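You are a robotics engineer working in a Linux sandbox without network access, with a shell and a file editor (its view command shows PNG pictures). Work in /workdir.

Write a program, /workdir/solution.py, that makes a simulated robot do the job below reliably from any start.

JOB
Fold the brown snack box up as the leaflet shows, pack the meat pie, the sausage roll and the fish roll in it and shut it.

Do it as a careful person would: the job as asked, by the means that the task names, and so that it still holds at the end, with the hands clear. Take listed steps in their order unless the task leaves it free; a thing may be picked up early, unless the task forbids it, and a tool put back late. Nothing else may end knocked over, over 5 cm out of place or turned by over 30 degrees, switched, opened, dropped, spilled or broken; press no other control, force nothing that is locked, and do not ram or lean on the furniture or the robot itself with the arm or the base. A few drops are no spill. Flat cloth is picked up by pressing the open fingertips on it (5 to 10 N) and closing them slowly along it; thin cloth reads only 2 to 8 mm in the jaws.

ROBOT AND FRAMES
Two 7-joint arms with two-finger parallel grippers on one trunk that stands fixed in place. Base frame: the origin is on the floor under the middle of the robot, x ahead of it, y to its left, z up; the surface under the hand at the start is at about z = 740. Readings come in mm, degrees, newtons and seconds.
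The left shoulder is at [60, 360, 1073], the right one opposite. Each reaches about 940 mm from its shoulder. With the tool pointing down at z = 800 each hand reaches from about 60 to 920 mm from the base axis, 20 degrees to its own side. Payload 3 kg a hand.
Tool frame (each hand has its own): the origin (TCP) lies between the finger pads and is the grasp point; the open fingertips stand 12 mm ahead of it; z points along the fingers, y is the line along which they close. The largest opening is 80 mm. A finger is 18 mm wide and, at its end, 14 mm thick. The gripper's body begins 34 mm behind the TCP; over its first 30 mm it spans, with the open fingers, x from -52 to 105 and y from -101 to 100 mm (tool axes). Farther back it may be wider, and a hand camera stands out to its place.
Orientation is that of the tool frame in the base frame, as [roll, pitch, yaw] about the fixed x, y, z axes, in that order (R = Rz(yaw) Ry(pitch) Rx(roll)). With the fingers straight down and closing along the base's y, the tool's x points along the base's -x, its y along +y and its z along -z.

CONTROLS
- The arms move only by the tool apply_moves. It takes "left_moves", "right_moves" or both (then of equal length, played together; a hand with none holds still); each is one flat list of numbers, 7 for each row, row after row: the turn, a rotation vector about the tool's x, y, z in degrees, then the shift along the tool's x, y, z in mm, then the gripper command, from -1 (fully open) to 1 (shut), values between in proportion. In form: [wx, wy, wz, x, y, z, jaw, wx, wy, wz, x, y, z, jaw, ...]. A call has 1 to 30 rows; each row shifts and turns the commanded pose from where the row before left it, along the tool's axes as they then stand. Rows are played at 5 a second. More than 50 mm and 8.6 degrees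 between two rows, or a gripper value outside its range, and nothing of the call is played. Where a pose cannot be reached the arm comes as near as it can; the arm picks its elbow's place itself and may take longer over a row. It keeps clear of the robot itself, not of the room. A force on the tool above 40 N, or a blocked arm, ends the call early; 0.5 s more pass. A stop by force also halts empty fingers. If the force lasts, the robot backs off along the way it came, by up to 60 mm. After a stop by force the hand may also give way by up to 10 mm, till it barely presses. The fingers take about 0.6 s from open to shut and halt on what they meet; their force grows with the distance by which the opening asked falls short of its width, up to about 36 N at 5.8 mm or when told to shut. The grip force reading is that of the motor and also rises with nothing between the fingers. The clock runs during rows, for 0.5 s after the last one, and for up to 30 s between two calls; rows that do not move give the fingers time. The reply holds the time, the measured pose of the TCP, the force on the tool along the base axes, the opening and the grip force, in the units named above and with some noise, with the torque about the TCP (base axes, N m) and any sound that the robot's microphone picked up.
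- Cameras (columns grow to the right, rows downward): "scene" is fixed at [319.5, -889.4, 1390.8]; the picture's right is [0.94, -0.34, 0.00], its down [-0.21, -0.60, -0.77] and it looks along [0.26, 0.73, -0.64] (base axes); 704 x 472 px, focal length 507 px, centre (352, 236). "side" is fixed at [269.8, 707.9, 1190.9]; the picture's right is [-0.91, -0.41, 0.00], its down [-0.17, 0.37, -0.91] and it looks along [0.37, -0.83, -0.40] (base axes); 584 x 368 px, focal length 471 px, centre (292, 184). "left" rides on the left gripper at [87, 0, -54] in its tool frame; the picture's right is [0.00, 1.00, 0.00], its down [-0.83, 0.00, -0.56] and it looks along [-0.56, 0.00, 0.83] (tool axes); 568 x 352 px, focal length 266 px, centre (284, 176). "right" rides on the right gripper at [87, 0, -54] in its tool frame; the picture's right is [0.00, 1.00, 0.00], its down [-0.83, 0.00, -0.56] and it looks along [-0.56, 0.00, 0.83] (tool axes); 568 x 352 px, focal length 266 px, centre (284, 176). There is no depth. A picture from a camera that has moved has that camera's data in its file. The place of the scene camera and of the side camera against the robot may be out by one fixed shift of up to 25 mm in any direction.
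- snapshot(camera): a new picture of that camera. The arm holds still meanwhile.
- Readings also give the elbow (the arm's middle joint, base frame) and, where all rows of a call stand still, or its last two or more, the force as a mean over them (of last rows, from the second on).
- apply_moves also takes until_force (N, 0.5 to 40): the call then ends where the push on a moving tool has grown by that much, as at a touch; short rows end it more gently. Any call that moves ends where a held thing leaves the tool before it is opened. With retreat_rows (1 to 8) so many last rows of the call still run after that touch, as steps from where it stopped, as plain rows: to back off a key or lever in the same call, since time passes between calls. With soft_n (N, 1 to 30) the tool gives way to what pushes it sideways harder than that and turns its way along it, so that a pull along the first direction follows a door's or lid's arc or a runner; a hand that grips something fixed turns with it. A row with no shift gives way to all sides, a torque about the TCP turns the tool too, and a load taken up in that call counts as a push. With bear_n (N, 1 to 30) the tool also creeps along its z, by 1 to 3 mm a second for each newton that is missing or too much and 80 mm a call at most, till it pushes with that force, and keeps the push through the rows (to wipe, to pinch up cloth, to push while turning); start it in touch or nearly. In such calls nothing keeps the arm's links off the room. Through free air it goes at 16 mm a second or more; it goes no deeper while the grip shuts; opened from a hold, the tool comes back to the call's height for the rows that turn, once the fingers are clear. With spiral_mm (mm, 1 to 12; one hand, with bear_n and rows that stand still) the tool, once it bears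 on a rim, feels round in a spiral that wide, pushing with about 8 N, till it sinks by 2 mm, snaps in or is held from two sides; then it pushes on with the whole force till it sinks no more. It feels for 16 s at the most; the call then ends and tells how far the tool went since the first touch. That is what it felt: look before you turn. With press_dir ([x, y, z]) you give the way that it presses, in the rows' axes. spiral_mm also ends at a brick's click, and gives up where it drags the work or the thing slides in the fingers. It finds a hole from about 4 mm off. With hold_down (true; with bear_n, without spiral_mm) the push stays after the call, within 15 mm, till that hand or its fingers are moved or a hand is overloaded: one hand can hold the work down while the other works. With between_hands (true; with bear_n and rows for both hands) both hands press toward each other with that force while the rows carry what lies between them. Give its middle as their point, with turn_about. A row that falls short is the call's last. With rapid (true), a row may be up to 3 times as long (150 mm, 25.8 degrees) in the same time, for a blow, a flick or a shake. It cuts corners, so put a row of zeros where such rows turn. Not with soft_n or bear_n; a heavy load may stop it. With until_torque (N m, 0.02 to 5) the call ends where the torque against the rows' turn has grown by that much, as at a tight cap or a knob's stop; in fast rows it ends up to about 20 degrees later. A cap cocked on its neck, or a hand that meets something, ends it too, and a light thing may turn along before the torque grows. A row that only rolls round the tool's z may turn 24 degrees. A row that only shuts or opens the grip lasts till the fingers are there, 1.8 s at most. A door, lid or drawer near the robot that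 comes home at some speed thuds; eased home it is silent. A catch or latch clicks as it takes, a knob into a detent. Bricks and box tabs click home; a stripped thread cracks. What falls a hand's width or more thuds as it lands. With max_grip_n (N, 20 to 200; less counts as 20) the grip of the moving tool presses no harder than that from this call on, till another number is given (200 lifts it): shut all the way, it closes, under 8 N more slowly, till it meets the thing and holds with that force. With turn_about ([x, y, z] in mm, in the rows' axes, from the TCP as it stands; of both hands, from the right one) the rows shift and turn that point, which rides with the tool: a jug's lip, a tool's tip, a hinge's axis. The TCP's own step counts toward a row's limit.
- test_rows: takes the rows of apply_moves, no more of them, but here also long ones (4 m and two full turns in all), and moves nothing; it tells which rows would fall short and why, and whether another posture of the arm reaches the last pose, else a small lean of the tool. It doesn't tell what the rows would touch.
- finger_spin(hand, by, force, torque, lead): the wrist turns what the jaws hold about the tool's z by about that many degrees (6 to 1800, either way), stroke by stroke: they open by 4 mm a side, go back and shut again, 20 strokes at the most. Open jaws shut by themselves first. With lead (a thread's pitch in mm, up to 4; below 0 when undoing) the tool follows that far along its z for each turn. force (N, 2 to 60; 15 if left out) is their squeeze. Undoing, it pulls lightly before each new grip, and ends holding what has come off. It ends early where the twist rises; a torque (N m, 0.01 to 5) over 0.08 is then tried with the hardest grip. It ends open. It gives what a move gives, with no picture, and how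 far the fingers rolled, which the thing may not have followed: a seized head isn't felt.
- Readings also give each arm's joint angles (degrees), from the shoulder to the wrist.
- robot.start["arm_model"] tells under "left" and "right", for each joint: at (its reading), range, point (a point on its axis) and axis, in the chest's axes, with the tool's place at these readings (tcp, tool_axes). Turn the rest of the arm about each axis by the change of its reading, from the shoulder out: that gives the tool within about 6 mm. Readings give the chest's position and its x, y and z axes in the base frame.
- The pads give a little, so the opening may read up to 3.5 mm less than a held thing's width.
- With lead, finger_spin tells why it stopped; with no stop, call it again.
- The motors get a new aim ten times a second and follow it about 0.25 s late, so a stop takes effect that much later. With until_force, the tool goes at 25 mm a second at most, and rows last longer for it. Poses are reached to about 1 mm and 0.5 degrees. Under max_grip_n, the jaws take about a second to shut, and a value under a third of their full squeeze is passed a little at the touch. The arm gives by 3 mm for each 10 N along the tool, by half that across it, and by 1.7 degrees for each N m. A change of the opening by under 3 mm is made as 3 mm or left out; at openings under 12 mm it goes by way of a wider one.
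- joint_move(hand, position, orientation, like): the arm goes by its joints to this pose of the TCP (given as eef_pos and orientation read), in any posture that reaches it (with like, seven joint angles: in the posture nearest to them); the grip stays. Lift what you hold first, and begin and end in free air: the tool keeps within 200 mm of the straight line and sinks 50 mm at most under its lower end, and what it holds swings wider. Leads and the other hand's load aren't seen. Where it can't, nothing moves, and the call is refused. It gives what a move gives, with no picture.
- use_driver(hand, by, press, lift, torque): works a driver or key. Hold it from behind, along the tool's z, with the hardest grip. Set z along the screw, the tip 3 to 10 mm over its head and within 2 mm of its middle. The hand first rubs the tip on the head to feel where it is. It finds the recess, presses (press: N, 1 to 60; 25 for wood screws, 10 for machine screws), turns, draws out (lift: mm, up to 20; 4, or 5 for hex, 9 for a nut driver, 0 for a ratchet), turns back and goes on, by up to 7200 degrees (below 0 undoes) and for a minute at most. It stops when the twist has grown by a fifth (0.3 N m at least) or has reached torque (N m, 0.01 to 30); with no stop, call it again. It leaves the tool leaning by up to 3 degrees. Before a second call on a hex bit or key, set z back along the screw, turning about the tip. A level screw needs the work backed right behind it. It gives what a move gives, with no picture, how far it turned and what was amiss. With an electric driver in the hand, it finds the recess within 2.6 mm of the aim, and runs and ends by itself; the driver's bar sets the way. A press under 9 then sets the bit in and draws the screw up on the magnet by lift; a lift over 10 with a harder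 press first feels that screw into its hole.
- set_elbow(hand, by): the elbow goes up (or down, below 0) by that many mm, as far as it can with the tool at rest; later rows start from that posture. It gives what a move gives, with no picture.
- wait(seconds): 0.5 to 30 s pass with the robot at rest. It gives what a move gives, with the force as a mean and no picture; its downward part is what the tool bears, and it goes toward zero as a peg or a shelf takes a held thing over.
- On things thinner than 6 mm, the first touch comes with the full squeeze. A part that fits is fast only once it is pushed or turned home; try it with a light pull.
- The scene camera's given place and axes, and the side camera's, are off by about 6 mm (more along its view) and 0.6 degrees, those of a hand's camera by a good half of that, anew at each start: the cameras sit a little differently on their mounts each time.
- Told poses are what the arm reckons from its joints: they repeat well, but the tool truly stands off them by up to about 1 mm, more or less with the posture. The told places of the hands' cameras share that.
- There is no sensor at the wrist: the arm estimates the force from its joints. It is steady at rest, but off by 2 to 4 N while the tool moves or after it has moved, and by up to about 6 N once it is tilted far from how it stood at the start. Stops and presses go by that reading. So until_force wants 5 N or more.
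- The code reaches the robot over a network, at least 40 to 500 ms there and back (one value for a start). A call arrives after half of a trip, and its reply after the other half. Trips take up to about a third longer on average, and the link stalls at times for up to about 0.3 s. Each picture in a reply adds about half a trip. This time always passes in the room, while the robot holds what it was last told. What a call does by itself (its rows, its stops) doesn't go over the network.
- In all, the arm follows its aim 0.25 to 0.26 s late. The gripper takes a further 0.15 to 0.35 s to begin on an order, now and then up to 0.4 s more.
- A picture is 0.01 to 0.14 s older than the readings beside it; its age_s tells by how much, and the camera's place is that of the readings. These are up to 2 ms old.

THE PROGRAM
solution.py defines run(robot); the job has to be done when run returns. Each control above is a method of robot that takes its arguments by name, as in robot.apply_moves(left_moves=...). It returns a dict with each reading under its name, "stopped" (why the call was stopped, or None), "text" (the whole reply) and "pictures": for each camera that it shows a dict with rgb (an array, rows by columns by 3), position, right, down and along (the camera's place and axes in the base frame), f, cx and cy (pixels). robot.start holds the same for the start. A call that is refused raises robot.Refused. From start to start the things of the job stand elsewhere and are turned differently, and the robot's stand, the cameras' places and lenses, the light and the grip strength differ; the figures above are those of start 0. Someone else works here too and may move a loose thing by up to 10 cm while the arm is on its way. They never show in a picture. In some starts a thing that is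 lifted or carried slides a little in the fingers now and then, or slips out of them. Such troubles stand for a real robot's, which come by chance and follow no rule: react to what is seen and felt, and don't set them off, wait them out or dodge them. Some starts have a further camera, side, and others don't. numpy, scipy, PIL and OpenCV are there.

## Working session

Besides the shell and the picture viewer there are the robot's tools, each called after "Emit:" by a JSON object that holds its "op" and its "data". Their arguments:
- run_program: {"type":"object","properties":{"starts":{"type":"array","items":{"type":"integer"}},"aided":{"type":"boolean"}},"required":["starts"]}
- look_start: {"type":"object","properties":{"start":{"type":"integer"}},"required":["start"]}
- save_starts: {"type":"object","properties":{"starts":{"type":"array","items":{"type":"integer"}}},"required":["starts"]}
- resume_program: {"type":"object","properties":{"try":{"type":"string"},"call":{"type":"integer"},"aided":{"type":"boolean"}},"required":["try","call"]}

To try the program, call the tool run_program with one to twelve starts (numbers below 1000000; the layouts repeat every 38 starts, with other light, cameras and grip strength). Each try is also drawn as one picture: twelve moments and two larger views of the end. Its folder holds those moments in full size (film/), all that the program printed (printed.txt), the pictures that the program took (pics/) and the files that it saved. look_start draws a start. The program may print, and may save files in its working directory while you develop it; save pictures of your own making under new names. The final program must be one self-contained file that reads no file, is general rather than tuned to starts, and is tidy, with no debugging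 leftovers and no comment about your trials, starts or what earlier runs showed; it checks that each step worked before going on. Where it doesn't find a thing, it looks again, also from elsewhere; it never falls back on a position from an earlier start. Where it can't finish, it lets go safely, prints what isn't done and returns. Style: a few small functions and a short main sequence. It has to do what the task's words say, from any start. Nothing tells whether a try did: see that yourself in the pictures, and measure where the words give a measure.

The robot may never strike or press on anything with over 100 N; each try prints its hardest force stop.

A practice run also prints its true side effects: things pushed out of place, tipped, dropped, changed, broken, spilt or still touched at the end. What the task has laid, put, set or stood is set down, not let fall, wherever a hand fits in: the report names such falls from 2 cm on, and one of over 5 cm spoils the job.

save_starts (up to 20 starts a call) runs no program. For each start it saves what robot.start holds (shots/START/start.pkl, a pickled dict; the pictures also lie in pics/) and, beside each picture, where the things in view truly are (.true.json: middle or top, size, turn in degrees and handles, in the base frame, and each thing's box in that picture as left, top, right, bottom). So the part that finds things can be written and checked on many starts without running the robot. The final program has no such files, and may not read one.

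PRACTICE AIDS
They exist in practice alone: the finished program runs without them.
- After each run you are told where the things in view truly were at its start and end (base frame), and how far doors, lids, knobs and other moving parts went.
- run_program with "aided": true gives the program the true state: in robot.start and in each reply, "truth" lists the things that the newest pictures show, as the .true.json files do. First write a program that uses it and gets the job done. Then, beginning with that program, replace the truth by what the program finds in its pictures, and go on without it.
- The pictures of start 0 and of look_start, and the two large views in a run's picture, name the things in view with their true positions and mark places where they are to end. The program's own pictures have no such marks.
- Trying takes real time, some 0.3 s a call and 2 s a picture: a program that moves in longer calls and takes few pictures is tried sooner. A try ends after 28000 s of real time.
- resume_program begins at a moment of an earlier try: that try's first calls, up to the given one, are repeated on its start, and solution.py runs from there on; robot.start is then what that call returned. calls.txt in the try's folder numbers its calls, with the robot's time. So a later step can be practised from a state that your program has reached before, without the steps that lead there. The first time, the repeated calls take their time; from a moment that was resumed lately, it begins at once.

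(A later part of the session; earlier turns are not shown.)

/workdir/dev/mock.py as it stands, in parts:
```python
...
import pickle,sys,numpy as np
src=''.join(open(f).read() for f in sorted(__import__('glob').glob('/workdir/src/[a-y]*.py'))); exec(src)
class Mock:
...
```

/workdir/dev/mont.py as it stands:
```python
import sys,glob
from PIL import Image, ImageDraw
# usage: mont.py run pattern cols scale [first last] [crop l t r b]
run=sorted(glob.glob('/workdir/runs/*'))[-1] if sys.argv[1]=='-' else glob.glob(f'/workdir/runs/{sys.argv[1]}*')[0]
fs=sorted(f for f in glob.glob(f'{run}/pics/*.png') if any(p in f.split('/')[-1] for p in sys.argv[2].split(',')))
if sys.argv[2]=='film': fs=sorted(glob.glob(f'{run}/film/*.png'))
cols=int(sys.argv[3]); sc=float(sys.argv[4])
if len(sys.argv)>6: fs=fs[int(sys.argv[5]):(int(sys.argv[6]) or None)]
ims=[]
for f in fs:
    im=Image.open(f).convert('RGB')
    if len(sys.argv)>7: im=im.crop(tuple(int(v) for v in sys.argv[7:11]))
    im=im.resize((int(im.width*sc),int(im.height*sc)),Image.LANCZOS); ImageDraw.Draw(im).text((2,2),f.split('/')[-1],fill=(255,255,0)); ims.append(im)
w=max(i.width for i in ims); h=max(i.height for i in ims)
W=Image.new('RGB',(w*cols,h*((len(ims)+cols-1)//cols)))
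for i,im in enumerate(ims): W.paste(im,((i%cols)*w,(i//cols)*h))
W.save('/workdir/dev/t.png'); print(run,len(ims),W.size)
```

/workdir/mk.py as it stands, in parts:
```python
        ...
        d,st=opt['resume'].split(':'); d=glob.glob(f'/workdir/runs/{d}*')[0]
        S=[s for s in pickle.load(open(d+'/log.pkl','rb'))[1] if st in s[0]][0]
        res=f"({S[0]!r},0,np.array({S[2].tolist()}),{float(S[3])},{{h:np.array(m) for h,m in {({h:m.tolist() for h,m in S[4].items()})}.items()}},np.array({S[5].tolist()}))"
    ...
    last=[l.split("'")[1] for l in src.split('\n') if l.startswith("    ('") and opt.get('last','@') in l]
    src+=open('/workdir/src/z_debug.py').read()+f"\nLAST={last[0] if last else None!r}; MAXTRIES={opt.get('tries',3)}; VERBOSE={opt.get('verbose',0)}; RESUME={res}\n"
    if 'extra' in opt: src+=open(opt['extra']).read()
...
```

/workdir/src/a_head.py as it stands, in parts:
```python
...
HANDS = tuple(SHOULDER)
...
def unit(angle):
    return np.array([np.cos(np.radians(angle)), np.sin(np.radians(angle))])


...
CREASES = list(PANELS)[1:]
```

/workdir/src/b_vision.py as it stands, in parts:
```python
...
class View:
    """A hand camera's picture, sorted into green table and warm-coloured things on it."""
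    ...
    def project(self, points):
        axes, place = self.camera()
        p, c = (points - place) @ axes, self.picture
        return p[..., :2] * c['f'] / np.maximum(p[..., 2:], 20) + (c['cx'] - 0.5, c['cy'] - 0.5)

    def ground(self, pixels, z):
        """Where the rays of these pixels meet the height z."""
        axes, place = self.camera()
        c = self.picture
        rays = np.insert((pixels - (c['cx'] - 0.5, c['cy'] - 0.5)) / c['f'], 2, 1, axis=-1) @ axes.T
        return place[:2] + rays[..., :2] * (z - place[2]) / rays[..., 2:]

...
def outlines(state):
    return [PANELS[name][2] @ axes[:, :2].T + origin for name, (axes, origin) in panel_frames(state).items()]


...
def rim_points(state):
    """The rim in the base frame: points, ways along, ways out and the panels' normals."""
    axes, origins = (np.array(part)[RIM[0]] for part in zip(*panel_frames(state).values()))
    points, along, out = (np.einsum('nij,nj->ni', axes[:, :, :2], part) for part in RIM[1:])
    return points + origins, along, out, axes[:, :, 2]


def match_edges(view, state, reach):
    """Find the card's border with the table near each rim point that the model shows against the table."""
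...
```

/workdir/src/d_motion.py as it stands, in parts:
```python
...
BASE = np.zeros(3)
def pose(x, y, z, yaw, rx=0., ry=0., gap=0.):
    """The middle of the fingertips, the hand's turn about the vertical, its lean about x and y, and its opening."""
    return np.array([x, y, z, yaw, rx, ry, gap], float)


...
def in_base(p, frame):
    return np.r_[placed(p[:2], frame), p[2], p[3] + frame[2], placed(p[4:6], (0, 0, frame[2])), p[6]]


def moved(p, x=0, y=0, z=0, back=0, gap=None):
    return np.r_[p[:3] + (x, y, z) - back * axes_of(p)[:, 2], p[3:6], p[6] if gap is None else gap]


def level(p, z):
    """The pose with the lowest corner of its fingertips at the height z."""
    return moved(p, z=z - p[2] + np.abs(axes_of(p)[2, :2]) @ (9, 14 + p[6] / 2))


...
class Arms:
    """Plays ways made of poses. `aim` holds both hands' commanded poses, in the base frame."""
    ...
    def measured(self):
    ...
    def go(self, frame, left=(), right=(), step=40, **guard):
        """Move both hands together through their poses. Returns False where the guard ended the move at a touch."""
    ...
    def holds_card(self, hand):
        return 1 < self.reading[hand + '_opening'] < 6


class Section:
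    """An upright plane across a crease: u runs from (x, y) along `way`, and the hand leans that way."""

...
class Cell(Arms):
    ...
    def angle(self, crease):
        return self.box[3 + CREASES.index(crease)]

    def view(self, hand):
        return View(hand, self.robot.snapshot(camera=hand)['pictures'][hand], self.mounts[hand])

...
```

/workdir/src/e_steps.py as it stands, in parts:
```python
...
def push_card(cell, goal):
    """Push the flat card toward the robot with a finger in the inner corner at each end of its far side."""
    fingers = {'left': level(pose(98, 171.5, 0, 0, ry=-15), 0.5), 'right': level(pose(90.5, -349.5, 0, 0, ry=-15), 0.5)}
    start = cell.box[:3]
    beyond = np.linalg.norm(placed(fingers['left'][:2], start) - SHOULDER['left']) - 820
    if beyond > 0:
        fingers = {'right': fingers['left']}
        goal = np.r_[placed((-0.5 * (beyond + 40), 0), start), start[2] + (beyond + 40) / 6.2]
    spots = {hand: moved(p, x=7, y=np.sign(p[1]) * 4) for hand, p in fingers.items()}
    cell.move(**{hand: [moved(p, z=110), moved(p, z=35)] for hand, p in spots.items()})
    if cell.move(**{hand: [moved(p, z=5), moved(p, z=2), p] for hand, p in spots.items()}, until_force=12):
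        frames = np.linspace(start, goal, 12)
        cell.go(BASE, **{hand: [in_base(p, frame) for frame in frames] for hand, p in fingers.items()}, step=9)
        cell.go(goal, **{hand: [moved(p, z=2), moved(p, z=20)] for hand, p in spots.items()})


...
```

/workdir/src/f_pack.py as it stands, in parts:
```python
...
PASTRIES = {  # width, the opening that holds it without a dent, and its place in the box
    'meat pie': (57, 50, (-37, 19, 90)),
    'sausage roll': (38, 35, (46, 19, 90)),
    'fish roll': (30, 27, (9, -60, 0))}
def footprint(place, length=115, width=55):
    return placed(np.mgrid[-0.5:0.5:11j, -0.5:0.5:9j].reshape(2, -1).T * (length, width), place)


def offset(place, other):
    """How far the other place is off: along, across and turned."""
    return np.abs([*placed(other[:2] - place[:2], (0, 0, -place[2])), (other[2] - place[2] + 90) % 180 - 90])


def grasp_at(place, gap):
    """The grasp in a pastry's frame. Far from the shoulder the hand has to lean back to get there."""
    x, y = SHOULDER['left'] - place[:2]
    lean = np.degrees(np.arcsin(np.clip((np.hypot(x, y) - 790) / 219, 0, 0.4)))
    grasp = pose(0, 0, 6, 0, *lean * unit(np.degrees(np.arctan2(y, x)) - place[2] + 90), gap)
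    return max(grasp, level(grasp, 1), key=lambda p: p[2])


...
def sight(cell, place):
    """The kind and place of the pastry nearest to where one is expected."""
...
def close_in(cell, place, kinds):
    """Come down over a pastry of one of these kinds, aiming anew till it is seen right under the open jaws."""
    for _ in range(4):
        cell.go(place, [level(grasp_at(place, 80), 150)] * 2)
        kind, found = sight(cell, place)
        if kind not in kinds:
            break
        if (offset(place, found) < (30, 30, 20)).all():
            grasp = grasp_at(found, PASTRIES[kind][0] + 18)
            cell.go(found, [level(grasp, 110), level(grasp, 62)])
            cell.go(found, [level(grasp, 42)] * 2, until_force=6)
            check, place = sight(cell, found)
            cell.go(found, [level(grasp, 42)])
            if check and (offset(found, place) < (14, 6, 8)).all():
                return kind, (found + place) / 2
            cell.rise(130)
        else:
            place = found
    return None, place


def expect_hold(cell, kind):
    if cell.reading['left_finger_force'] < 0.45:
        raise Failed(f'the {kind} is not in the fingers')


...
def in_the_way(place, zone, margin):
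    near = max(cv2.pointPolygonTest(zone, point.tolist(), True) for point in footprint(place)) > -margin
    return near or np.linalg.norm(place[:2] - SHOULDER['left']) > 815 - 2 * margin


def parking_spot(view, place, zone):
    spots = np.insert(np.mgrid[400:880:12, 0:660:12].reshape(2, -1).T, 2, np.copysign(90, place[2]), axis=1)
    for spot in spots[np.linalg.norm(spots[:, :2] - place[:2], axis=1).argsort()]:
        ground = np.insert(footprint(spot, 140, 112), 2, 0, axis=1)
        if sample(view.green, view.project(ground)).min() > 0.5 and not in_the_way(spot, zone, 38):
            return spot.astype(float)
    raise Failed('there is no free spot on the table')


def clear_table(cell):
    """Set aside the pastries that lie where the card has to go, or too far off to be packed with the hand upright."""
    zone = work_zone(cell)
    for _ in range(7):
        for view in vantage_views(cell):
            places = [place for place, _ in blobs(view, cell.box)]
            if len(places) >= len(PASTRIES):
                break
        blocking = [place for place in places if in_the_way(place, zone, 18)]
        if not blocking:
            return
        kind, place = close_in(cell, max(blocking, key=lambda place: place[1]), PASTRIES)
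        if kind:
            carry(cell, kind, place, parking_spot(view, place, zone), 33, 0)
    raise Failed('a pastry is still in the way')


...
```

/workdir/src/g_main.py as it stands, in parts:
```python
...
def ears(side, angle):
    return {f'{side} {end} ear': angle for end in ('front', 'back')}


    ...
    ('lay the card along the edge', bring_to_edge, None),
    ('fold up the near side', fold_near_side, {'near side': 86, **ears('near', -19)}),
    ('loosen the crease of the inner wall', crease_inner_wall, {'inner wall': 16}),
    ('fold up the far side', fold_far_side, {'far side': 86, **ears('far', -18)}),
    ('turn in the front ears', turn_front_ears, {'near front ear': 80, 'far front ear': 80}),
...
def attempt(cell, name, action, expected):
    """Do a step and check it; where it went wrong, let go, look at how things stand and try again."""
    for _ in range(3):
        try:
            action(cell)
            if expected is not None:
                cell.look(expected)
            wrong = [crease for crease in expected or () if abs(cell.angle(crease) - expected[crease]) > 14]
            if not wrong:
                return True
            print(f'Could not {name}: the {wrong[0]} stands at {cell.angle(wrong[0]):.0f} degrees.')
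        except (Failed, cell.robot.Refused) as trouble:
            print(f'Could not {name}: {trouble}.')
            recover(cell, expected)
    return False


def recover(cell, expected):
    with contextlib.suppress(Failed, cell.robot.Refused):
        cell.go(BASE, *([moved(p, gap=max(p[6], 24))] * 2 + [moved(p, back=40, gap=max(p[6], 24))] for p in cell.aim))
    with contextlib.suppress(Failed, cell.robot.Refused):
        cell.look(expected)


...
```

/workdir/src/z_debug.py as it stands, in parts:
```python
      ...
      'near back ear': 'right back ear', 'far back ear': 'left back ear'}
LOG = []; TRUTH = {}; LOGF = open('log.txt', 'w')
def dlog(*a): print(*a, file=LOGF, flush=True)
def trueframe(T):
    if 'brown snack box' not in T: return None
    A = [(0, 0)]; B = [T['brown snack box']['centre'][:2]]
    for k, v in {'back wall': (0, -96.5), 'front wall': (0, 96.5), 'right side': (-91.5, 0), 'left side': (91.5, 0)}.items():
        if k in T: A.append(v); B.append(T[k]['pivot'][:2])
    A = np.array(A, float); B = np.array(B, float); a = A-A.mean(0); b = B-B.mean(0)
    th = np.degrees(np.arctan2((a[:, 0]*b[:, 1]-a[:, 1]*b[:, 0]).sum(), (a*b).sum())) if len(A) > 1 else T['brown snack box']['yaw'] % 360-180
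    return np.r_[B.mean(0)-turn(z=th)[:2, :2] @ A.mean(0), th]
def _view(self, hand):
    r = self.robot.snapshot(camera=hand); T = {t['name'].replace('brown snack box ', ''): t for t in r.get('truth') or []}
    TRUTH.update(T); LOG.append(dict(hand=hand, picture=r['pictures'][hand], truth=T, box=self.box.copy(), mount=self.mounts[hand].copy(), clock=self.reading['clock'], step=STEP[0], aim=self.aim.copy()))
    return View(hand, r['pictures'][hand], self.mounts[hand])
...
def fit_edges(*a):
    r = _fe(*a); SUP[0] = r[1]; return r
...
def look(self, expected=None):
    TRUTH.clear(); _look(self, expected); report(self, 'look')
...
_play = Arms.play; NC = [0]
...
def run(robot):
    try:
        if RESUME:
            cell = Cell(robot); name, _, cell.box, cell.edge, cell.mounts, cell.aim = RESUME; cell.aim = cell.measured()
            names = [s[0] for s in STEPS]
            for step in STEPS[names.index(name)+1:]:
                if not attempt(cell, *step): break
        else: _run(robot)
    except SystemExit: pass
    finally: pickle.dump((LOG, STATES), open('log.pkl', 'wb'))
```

```bash
cd /workdir; sed -i 's/; cell.aim = cell.measured()$//' src/z_debug.py; grep -n "RESUME" src/z_debug.py; cat > dev/x1.py <<'EOF'
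def play(self, path, **guard):
    s=None
    if len(path)>22 and STEP[0].startswith('lay'):
        for a,b in ((0,11),(11,14),(14,16),(16,18)):
            s=_play(self,path[a:b],**guard); r=self.reading; e=(self.measured()-path[b-1])[:,:3]
            dlog(b,self.aim[0],e[0],e[1],np.array(r['left_force']),np.array(r['right_force']),r['left_opening'],np.array(r['left_joint angles']).round(),s)
            self.view('left'); dlog('    ',trueframe(TRUTH),TRUTH.get('left front ear',{}).get('now'))
            if s: raise SystemExit
        raise SystemExit
    return _play(self,path,**guard)
Arms.play=play
EOF
python mk.py last="along the edge" tries=1 resume=082_start27:clear extra=dev/x1.py
```

```text
71:        if RESUME:
72:            cell = Cell(robot); name, _, cell.box, cell.edge, cell.mounts, cell.aim = RESUME
try 082_start27 call 18 [['18', '24.8', 's', 'apply_moves'], ['19', '24.9', 's', 'snapshot'], ['20', '27.9', 's', 'apply_moves']]
1107 lines
```

Emit:
{"op": "resume_program", "data": {"try": "082_start27", "call": 18, "aided": true}}

```text
start 27: the program ran to its end; ended at 31 s after 4 calls; force stops 1, the hardest at 40 N; side effects: none; picture: runs/084_start27/film.png
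truly, at the start (base frame, mm): brown snack box middle [569.0, -95.0, 741.0], turned -150.0 degrees; meat pie middle [422.0, 224.0, 753.0], turned 30.0 degrees; brown snack box inside top [570.0, -96.0, 743.0], turned -150.0 degrees; sausage roll middle [735.0, 234.0, 753.0], turned 107.0 degrees; fish roll middle [578.0, 320.0, 752.0], turned 176.0 degrees; brown snack box left back ear middle [732.0, -143.0, 741.0], turned to 0.0 degrees (shut 90.0, open 0.0); brown snack box left side middle [672.0, -36.0, 741.0], turned to 0.0 degrees (shut 90.0, open 0.0); brown snack box back wall middle [630.0, -202.0, 741.0], turned to -0.0 degrees (shut 90.0, open 0.0); brown snack box left lid wing middle [784.0, -254.0, 741.0], turned to 0.0 degrees (shut 90.0, open 0.0); brown snack box lid middle [688.0, -304.0, 741.0], turned to 0.0 degrees (shut 90.0, open 0.0); leaflet middle [941.0, -103.0, 873.0], turned -83.0 degrees; brown snack box left front ear middle [611.0, 70.0, 741.0], turned to -0.0 degrees (shut 90.0, open 0.0); brown snack box right back ear middle [527.0, -260.0, 741.0], turned to 0.0 degrees (shut 90.0, open 0.0); brown snack box right side middle [466.0, -153.0, 741.0], turned to 0.0 degrees (shut 90.0, open 0.0); brown snack box front wall middle [508.0, 13.0, 741.0], turned to -0.0 degrees (shut 90.0, open 0.0); brown snack box wall top middle [493.0, 38.0, 741.0], turned to -0.0 degrees (shut 90.0, open 0.0)
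truly, at the end (base frame, mm): brown snack box middle [567.0, -94.0, 742.0], turned -151.0 degrees; meat pie middle [422.0, 224.0, 753.0], turned 30.0 degrees; brown snack box inside top [568.0, -96.0, 743.0], turned -151.0 degrees; sausage roll middle [735.0, 234.0, 753.0], turned 107.0 degrees; fish roll middle [578.0, 320.0, 752.0], turned 176.0 degrees; brown snack box left front ear middle [612.0, 70.0, 742.0], turned to 0.0 degrees (shut 90.0, open 0.0); brown snack box lid flap middle [737.0, -406.0, 742.0], turned to 0.0 degrees (shut 90.0, open 0.0); brown snack box inner wall middle [479.0, 66.0, 742.0], turned to -0.0 degrees (shut 90.0, open 0.0); brown snack box wall top middle [493.0, 40.0, 742.0], turned to -0.0 degrees (shut 90.0, open 0.0); brown snack box left lid wing middle [779.0, -258.0, 742.0], turned to 0.0 degrees (shut 90.0, open 0.0); brown snack box front wall middle [508.0, 14.0, 742.0], turned to 0.0 degrees (shut 90.0, open 0.0); brown snack box lid middle [682.0, -306.0, 741.0], turned to 0.0 degrees (shut 90.0, open 0.0); brown snack box left side middle [671.0, -38.0, 741.0], turned to 0.0 degrees (shut 90.0, open 0.0); brown snack box right front ear middle [405.0, -43.0, 742.0], turned to 0.0 degrees (shut 90.0, open 0.0); brown snack box right lid wing middle [589.0, -361.0, 741.0], turned to 0.0 degrees (shut 90.0, open 0.0); brown snack box left back ear middle [729.0, -145.0, 742.0], turned to 0.0 degrees (shut 90.0, open 0.0)
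truly, parts that move: brown snack box left back ear turns from 90 (shut) to 0 (open) degrees: 0 at the start, 0 to 0 on the way, 0 at the end; brown snack box left side turns from 90 (shut) to 0 (open) degrees: 0 at the start, 0 to 0 on the way, 0 at the end; brown snack box back wall turns from 90 (shut) to 0 (open) degrees: -0 at the start, -0 to -0 on the way, -0 at the end; brown snack box left lid wing turns from 90 (shut) to 0 (open) degrees: 0 at the start, 0 to 0 on the way, 0 at the end; brown snack box lid turns from 90 (shut) to 0 (open) degrees: 0 at the start, 0 to 0 on the way, 0 at the end; brown snack box left front ear turns from 90 (shut) to 0 (open) degrees: -0 at the start, -0 to -0 on the way, 0 at the end; brown snack box right back ear turns from 90 (shut) to 0 (open) degrees: 0 at the start, 0 to 0 on the way, 0 at the end; brown snack box right side turns from 90 (shut) to 0 (open) degrees: 0 at the start, 0 to 0 on the way, 0 at the end
```

```bash
cd /workdir; cat runs/084*/log.txt; python dev/mont.py 084 left 2 1
```

```text
[25] lay the card along the edge
11 [573.2 104.6   3.3  29.2   7.2 -12.9   0. ] [-4.9  9.7  0.5] [66.4 38.   0.3] [-0.6 -1.   6. ] [-0.3  0.3  0.1] 0.5 [ -2.  40.  28. 119. -68.  31. 109.] stopped in row 3 (left hand): the force on the tool passed its limit at 40 N (the readings are from after the stop); the commanded pose is now the measured one
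     [566.9 -94.5  28.5] 0.0
/workdir/runs/084_start27 1 (1136, 352)
```

View /workdir/dev/t.png

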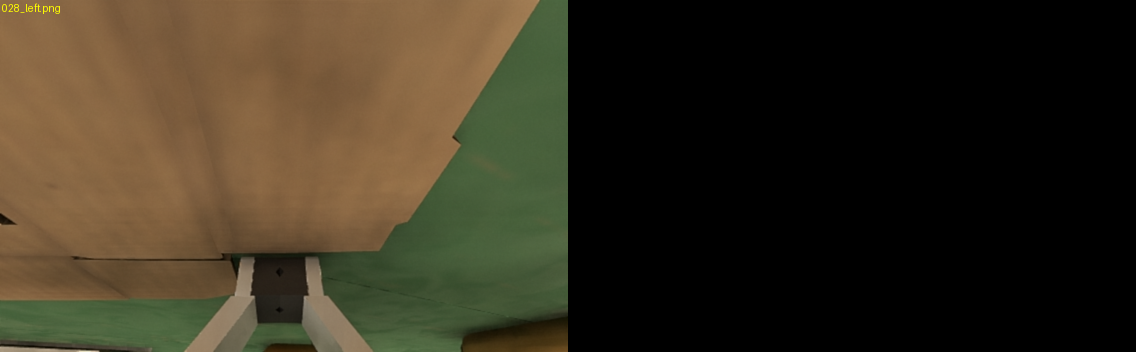

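```bash
cd /workdir; python - <<'EOF'
import glob
from PIL import Image
a=sorted(glob.glob('runs/082_start22/pics/*left.png'))[-4:]; b=sorted(glob.glob('runs/082_start35/pics/*left.png'))[-6:-1]
print(a,b)
W=Image.new('RGB',(568*3,352*3))
for i,f in enumerate(a+b): W.paste(Image.open(f),((i%3)*568,(i//3)*352))
W.save('dev/t.png')
EOF
```

```text
['runs/082_start22/pics/043_left.png', 'runs/082_start22/pics/046_left.png', 'runs/082_start22/pics/049_left.png', 'runs/082_start22/pics/061_left.png'] ['runs/082_start35/pics/062_left.png', 'runs/082_start35/pics/065_left.png', 'runs/082_start35/pics/068_left.png', 'runs/082_start35/pics/073_left.png', 'runs/082_start35/pics/076_left.png']
```

View /workdir/dev/t.png

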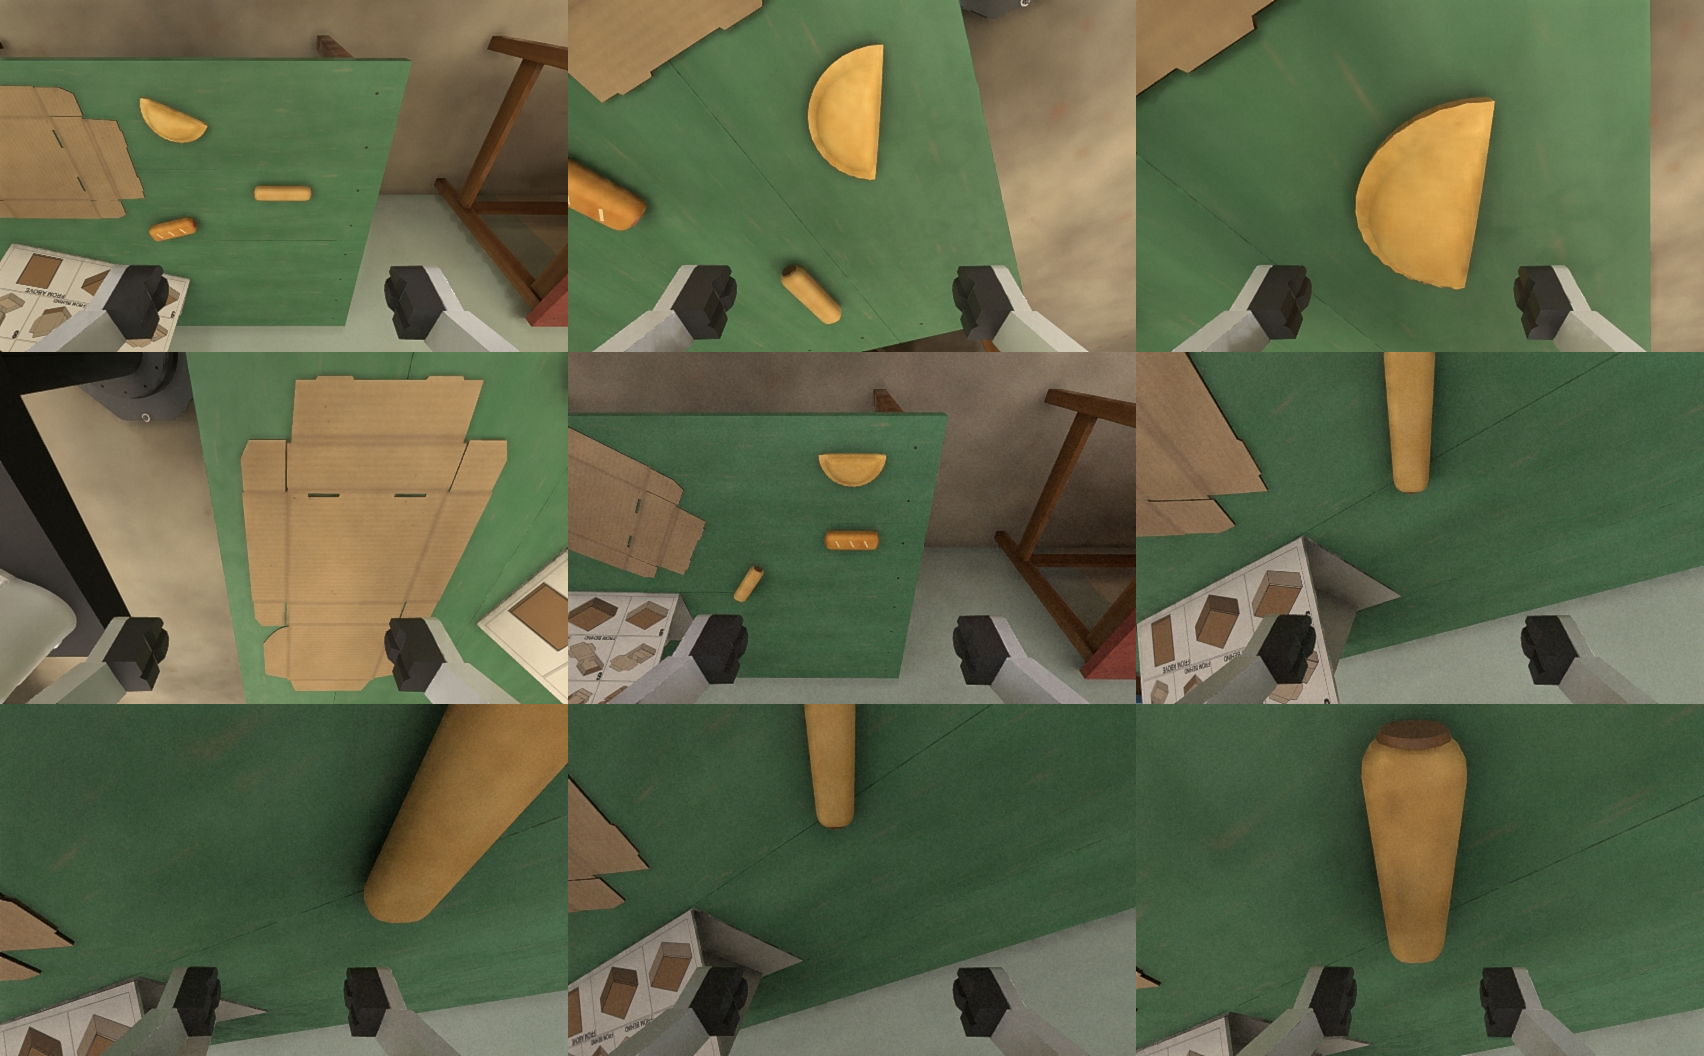

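```bash
cd /workdir; cat > dev/off.py <<'EOF'
import pickle,glob,sys,time
for f in sorted(glob.glob('/workdir/src/[a-y]*.py')): exec(open(f).read())
from PIL import Image
np.set_printoptions(precision=2,suppress=True,linewidth=170)
_s=open('/workdir/src/z_debug.py').read(); exec(_s[_s.index('TN ='):_s.index('LOG = []')]); exec(_s[_s.index('def trueframe'):_s.index('def _view')])
def load(run): return pickle.load(open(glob.glob(f'/workdir/runs/{run}*')[0]+'/log.pkl','rb'))
def draw(v,st,reach=3,sc=2):
    im=cv2.resize(v.picture['rgb'],None,fx=sc,fy=sc,interpolation=cv2.INTER_CUBIC)
    for o in outlines(st): cv2.polylines(im,[np.round(16*(sc*v.project(o)+.5*(sc-1))).astype(np.int32)],True,(0,0,255),1,cv2.LINE_AA,4)
    for p in match_edges(v,st,reach)[3]: cv2.circle(im,tuple(int(round(x)) for x in sc*p+.5*(sc-1)),1,(255,0,0),-1)
    return im
def sheet(ims,cols):
    h,w=ims[0].shape[:2]; W=Image.new('RGB',(w*cols,h*((len(ims)+cols-1)//cols)))
    for i,im in enumerate(ims): W.paste(Image.fromarray(im),((i%cols)*w,(i//cols)*h))
    W.save('/workdir/dev/t.png')
def resid(v,st):
    f,fa,ac,se=match_edges(v,st,3); return ((v.project(rim_points(st)[0][f]+fa)-se)*ac).sum(1)
EOF
cat > dev/t1.py <<'EOF'
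exec(open('/workdir/dev/off.py').read())
for s in (18,34,35,22,27):
    L,S=load(f'082_start{s}'); L=L[:8]; T={}
    for l in L: T.update(l['truth'])
    tf=trueframe(T); M={h:np.zeros(6) for h in HANDS}; V=[View(l['hand'],l['picture'],M[l['hand']]) for l in L]
    st=np.r_[tf,np.zeros(len(CREASES))]; sl=np.r_[50,50,20,np.full(len(CREASES),0.05)]
    for k in range(2): a,n=fit_edges(V,st,np.r_[.01,.01,.01,sl[3:]],True)
    print(s,'fixed',n,[round(float(np.sqrt((resid(v,a)**2).mean())),2) for v in V],M['left'],M['right'])
    for k in range(2): a,n=fit_edges(V,a,sl,True)
    print(s,'free ',n,[round(float(np.sqrt((resid(v,a)**2).mean())),2) for v in V],M['left'],M['right'],a[:3]-tf)
    for h in HANDS:
        W=[v for v in V if v.hand==h]
        for k in range(2): b,n=fit_edges(W,a,sl,True)
        print('   ',h,n,b[:3]-tf,M[h],[round(float(np.sqrt((resid(v,b)**2).mean())),2) for v in W])
    print('   edge',np.array([np.percentile(v.ground(np.argwhere(v.green)[:, ::-1], 0)[:, 0], 0.1) for v in V]).round(), [l['picture'].get('age_s') for l in L])
EOF
python dev/t1.py
```

```text
18 fixed 1092 [0.3, 0.28, 0.39, 0.3, 1.3, 0.41, 0.46, 0.32] [ 3.08  0.72 -7.58  0.42  0.17 -0.18] [ 3.68  0.83 -3.93 -0.13  0.04 -0.25]
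18 free  1108 [0.2, 0.28, 0.51, 0.34, 0.64, 0.42, 0.36, 0.34] [ 0.99  0.95 -8.27  0.5   0.36 -0.17] [ 3.79  0.93 -3.98 -0.1   0.07 -0.41] [-0.76 -0.23  0.18]
    left 536 [-0.83 -1.29  0.16] [ 1.21  0.59 -8.2   0.43  0.3  -0.15] [0.14, 0.2, 0.19, 0.19]
    right 601 [-0.83  0.59  0.18] [ 3.24  0.59 -3.88 -0.13  0.17 -0.37] [0.24, 0.3, 0.22, 0.22]
   edge [377. 377. 458. 382. 377. 466. 378. 379.] [0.053, 0.046, 0.024, 0.05, 0.033, 0.036, 0.021, 0.028]
34 fixed 912 [0.29, 0.27, 0.66, 1.01, 0.98, 0.35, 0.62, 0.83] [ 1.31  0.25  4.29 -0.14 -0.29 -0.11] [-1.73  4.04 -4.31  0.29  0.08  0.17]
34 free  1029 [0.26, 0.23, 0.33, 0.61, 0.31, 0.32, 0.22, 0.31] [ 0.16  0.63  3.83 -0.12 -0.34  0.03] [-1.92  2.4  -3.69  0.19 -0.05  0.45] [-0.3  -2.16 -0.14]
    left 483 [ 0.03 -2.33  0.01] [ 0.24  0.74  3.83 -0.11 -0.31 -0.05] [0.21, 0.23, 0.19, 0.21]
    right 553 [-1.3  -1.02 -0.01] [-1.97  2.35 -3.87  0.2   0.05  0.26] [0.21, 0.47, 0.15, 0.29]
   edge [518. 518. 527. 530. 531. 526. 530. 530.] [0.025, 0.046, 0.026, 0.027, 0.028, 0.052, 0.023, 0.044]
35 fixed 790 [0.28, 0.27, 0.8, 0.44, 1.03, 0.26, 0.46, 0.3] [ 1.84 -0.11  1.57  0.4  -0.14 -0.3 ] [-3.23 -0.53  4.64 -0.15 -0.13  0.18]
35 free  835 [0.22, 0.27, 0.29, 0.3, 0.25, 0.22, 0.32, 0.27] [ 0.72 -1.25  1.97  0.27 -0.12 -0.18] [-3.2  -0.07  4.75 -0.05 -0.11  0.03] [-1.25 -0.63  0.13]
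    left 406 [-1.7  -1.24  0.03] [ 1.01 -1.79  2.31  0.17 -0.22 -0.07] [0.15, 0.3, 0.3, 0.28]
    right 426 [-1.1  -0.2   0.12] [-3.22 -0.54  4.88 -0.11 -0.08  0.05] [0.27, 0.22, 0.18, 0.23]
   edge [471. 473. 485. 482. 480. 489. 480. 483.] [0.046, 0.023, 0.05, 0.024, 0.051, 0.028, 0.03, 0.027]
22 fixed 881 [0.93, 0.41, 1.47, 1.04, 1.01, 0.8, 0.67, 0.61] [-0.3  -0.21  7.36  0.22  0.36 -0.  ] [-4.3  -6.43 -3.96 -0.04  0.63  0.67]
22 free  1082 [0.27, 0.3, 0.32, 0.33, 0.2, 0.33, 0.22, 0.22] [ 1.71 -0.99  7.68  0.06  0.14 -0.  ] [-2.97 -4.65 -3.76  0.14  0.36  0.6 ] [ 0.39 -2.67 -0.06]
    left 487 [ 0.75 -2.86  0.03] [ 1.94 -0.91  7.62  0.08  0.16 -0.08] [0.2, 0.19, 0.23, 0.25]
    right 595 [ 0.13 -2.41 -0.01] [-3.04 -4.61 -3.83  0.16  0.39  0.57] [0.29, 0.33, 0.27, 0.24]
   edge [380. 379. 489. 384. 379. 479. 383. 381.] [0.047, 0.024, 0.047, 0.034, 0.028, 0.048, 0.044, 0.031]
27 fixed 1005 [0.6, 0.29, 1.22, 0.8, 0.87, 0.63, 0.46, 0.48] [-1.66 -1.04 -2.42 -0.01  0.27  0.16] [-4.11 -0.08 -0.75 -0.14  0.15  0.17]
27 free  1138 [0.3, 0.21, 0.27, 0.47, 0.41, 0.32, 0.32, 0.22] [ 1.54 -2.3  -1.23 -0.26  0.01  0.25] [-3.6  -0.35 -0.68 -0.19 -0.06  0.51] [ 1.82 -0.89 -0.34]
    left 536 [ 2.12 -0.47 -0.18] [ 1.31 -1.8  -1.62 -0.16  0.1   0.11] [0.3, 0.26, 0.23, 0.31]
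    right 614 [ 1.75 -1.26 -0.29] [-3.51 -0.42 -0.66 -0.18 -0.07  0.5 ] [0.22, 0.34, 0.25, 0.27]
   edge [381. 379. 485. 384. 382. 486. 382. 382.] [0.02, 0.026, 0.042, 0.038, 0.04, 0.046, 0.026, 0.046]
```

```bash
cd /workdir; cat > dev/ed.py <<'EOF'
def rep(f,a,b):
    p='/workdir/src/'+[x for x in __import__('os').listdir('/workdir/src') if x.startswith(f+'_')][0]; s=open(p).read()
    assert s.count(a)==1,(f,s.count(a),a); open(p,'w').write(s.replace(a,b))
EOF
python - <<'EOF'
exec(open('/workdir/dev/ed.py').read())
rep('e',"""level(pose(98, 171.5, 0, 0, ry=-15), 0.5), 'right': level(pose(90.5, -349.5, 0, 0, ry=-15), 0.5)}""","""level(pose(98, 171.5, 0, 0, ry=-15), 1.6), 'right': level(pose(90.5, -349.5, 0, 0, ry=-15), 1.6)}""")
rep('e',"""        cell.go(BASE, **{hand: [in_base(p, frame) for frame in frames] for hand, p in fingers.items()}, step=9)
        cell.go(goal, **{hand: [moved(p, z=2), moved(p, z=20)] for hand, p in spots.items()})
""","""        ways = {hand: [in_base(p, frame) for frame in frames] for hand, p in fingers.items()}
        if cell.go(BASE, **ways, step=9, until_force=15):
            cell.go(goal, **{hand: [moved(p, z=2), moved(p, z=20)] for hand, p in spots.items()})
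""")
rep('f',"""    grasp = pose(0, 0, 6, 0, *lean * unit(np.degrees(np.arctan2(y, x)) - place[2] + 90), gap)
    return max(grasp, level(grasp, 1), key=lambda p: p[2])
""","""    return level(pose(0, 0, 0, 0, *lean * unit(np.degrees(np.arctan2(y, x)) - place[2] + 90), gap), 2.5)
""")
rep('f',"cell.go(place, [level(grasp_at(place, 80), 150)] * 2)","cell.go(place, [moved(level(grasp_at(place, 80), 30), back=120)] * 2)")
rep('f',"""            cell.go(found, [level(grasp, 110), level(grasp, 62)])
            cell.go(found, [level(grasp, 42)] * 2, until_force=6)
            check, place = sight(cell, found)
            cell.go(found, [level(grasp, 42)])
            if check and (offset(found, place) < (14, 6, 8)).all():
                return kind, (found + place) / 2
""","""            cell.go(found, [level(grasp, 100), level(grasp, 62)])
            cell.go(found, [level(grasp, 42)] * 2, until_force=6)
            check, place = sight(cell, found)
            if check and (offset(found, place) < (12, 5, 8)).all():
                return kind, found
""")
rep('f',"> 815 - 2 * margin","> 800 - margin")
rep('f',"def parking_spot(view, place, zone):","def parking_spot(view, place, width, zone):")
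rep('f',"footprint(spot, 140, 112)","footprint(spot, 135, width + 54)")
rep('f',"parking_spot(view, place, zone), 33, 0)","parking_spot(view, place, PASTRIES[kind][0], zone), 33, 0)")
rep('g',"**ears('near', -19)","**ears('near', -14)"); rep('g',"**ears('far', -18)","**ears('far', -14)")
rep('g',"""            wrong = [crease for crease in expected or () if abs(cell.angle(crease) - expected[crease]) > 14]
""","""            wrong = [crease for crease, angle in (expected or {}).items()
                     if angle > 0 and abs(cell.angle(crease) - angle) > min(14, angle / 2)]
""")
rep('g',"""    with contextlib.suppress(Failed, cell.robot.Refused):
        cell.go(BASE, *([moved(p, gap=max(p[6], 24))] * 2 + [moved(p, back=40, gap=max(p[6], 24))] for p in cell.aim))
    with contextlib.suppress(Failed, cell.robot.Refused):
        cell.look(expected)
""","""    \"\"\"Set down a pastry that is still held, open both hands, draw them back and look at the box.\"\"\"
    with contextlib.suppress(Failed, cell.robot.Refused):
        if cell.holds_pastry():
            cell.go(BASE, [level(cell.aim[0], 4)], until_force=6)
        loose = [moved(p, gap=min(max(p[6] + 12, 24), 80)) for p in cell.aim]
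        cell.go(BASE, *([p, p, moved(p, back=40)] for p in loose))
    with contextlib.suppress(Failed, cell.robot.Refused):
        if cell.edge:
            cell.look(expected)
""")
rep('d',"""        return 1 < self.reading[hand + '_opening'] < 6
""","""        return 1 < self.reading[hand + '_opening'] < 6

    def holds_pastry(self):
        return self.reading['left_opening'] > 20 and self.reading['left_finger_force'] > 0.45
""")
rep('f',"    if cell.reading['left_finger_force'] < 0.45:","    if not cell.holds_pastry():")
EOF
python mk.py last="roll the inner" tries=1
```

```text
1104 lines
```

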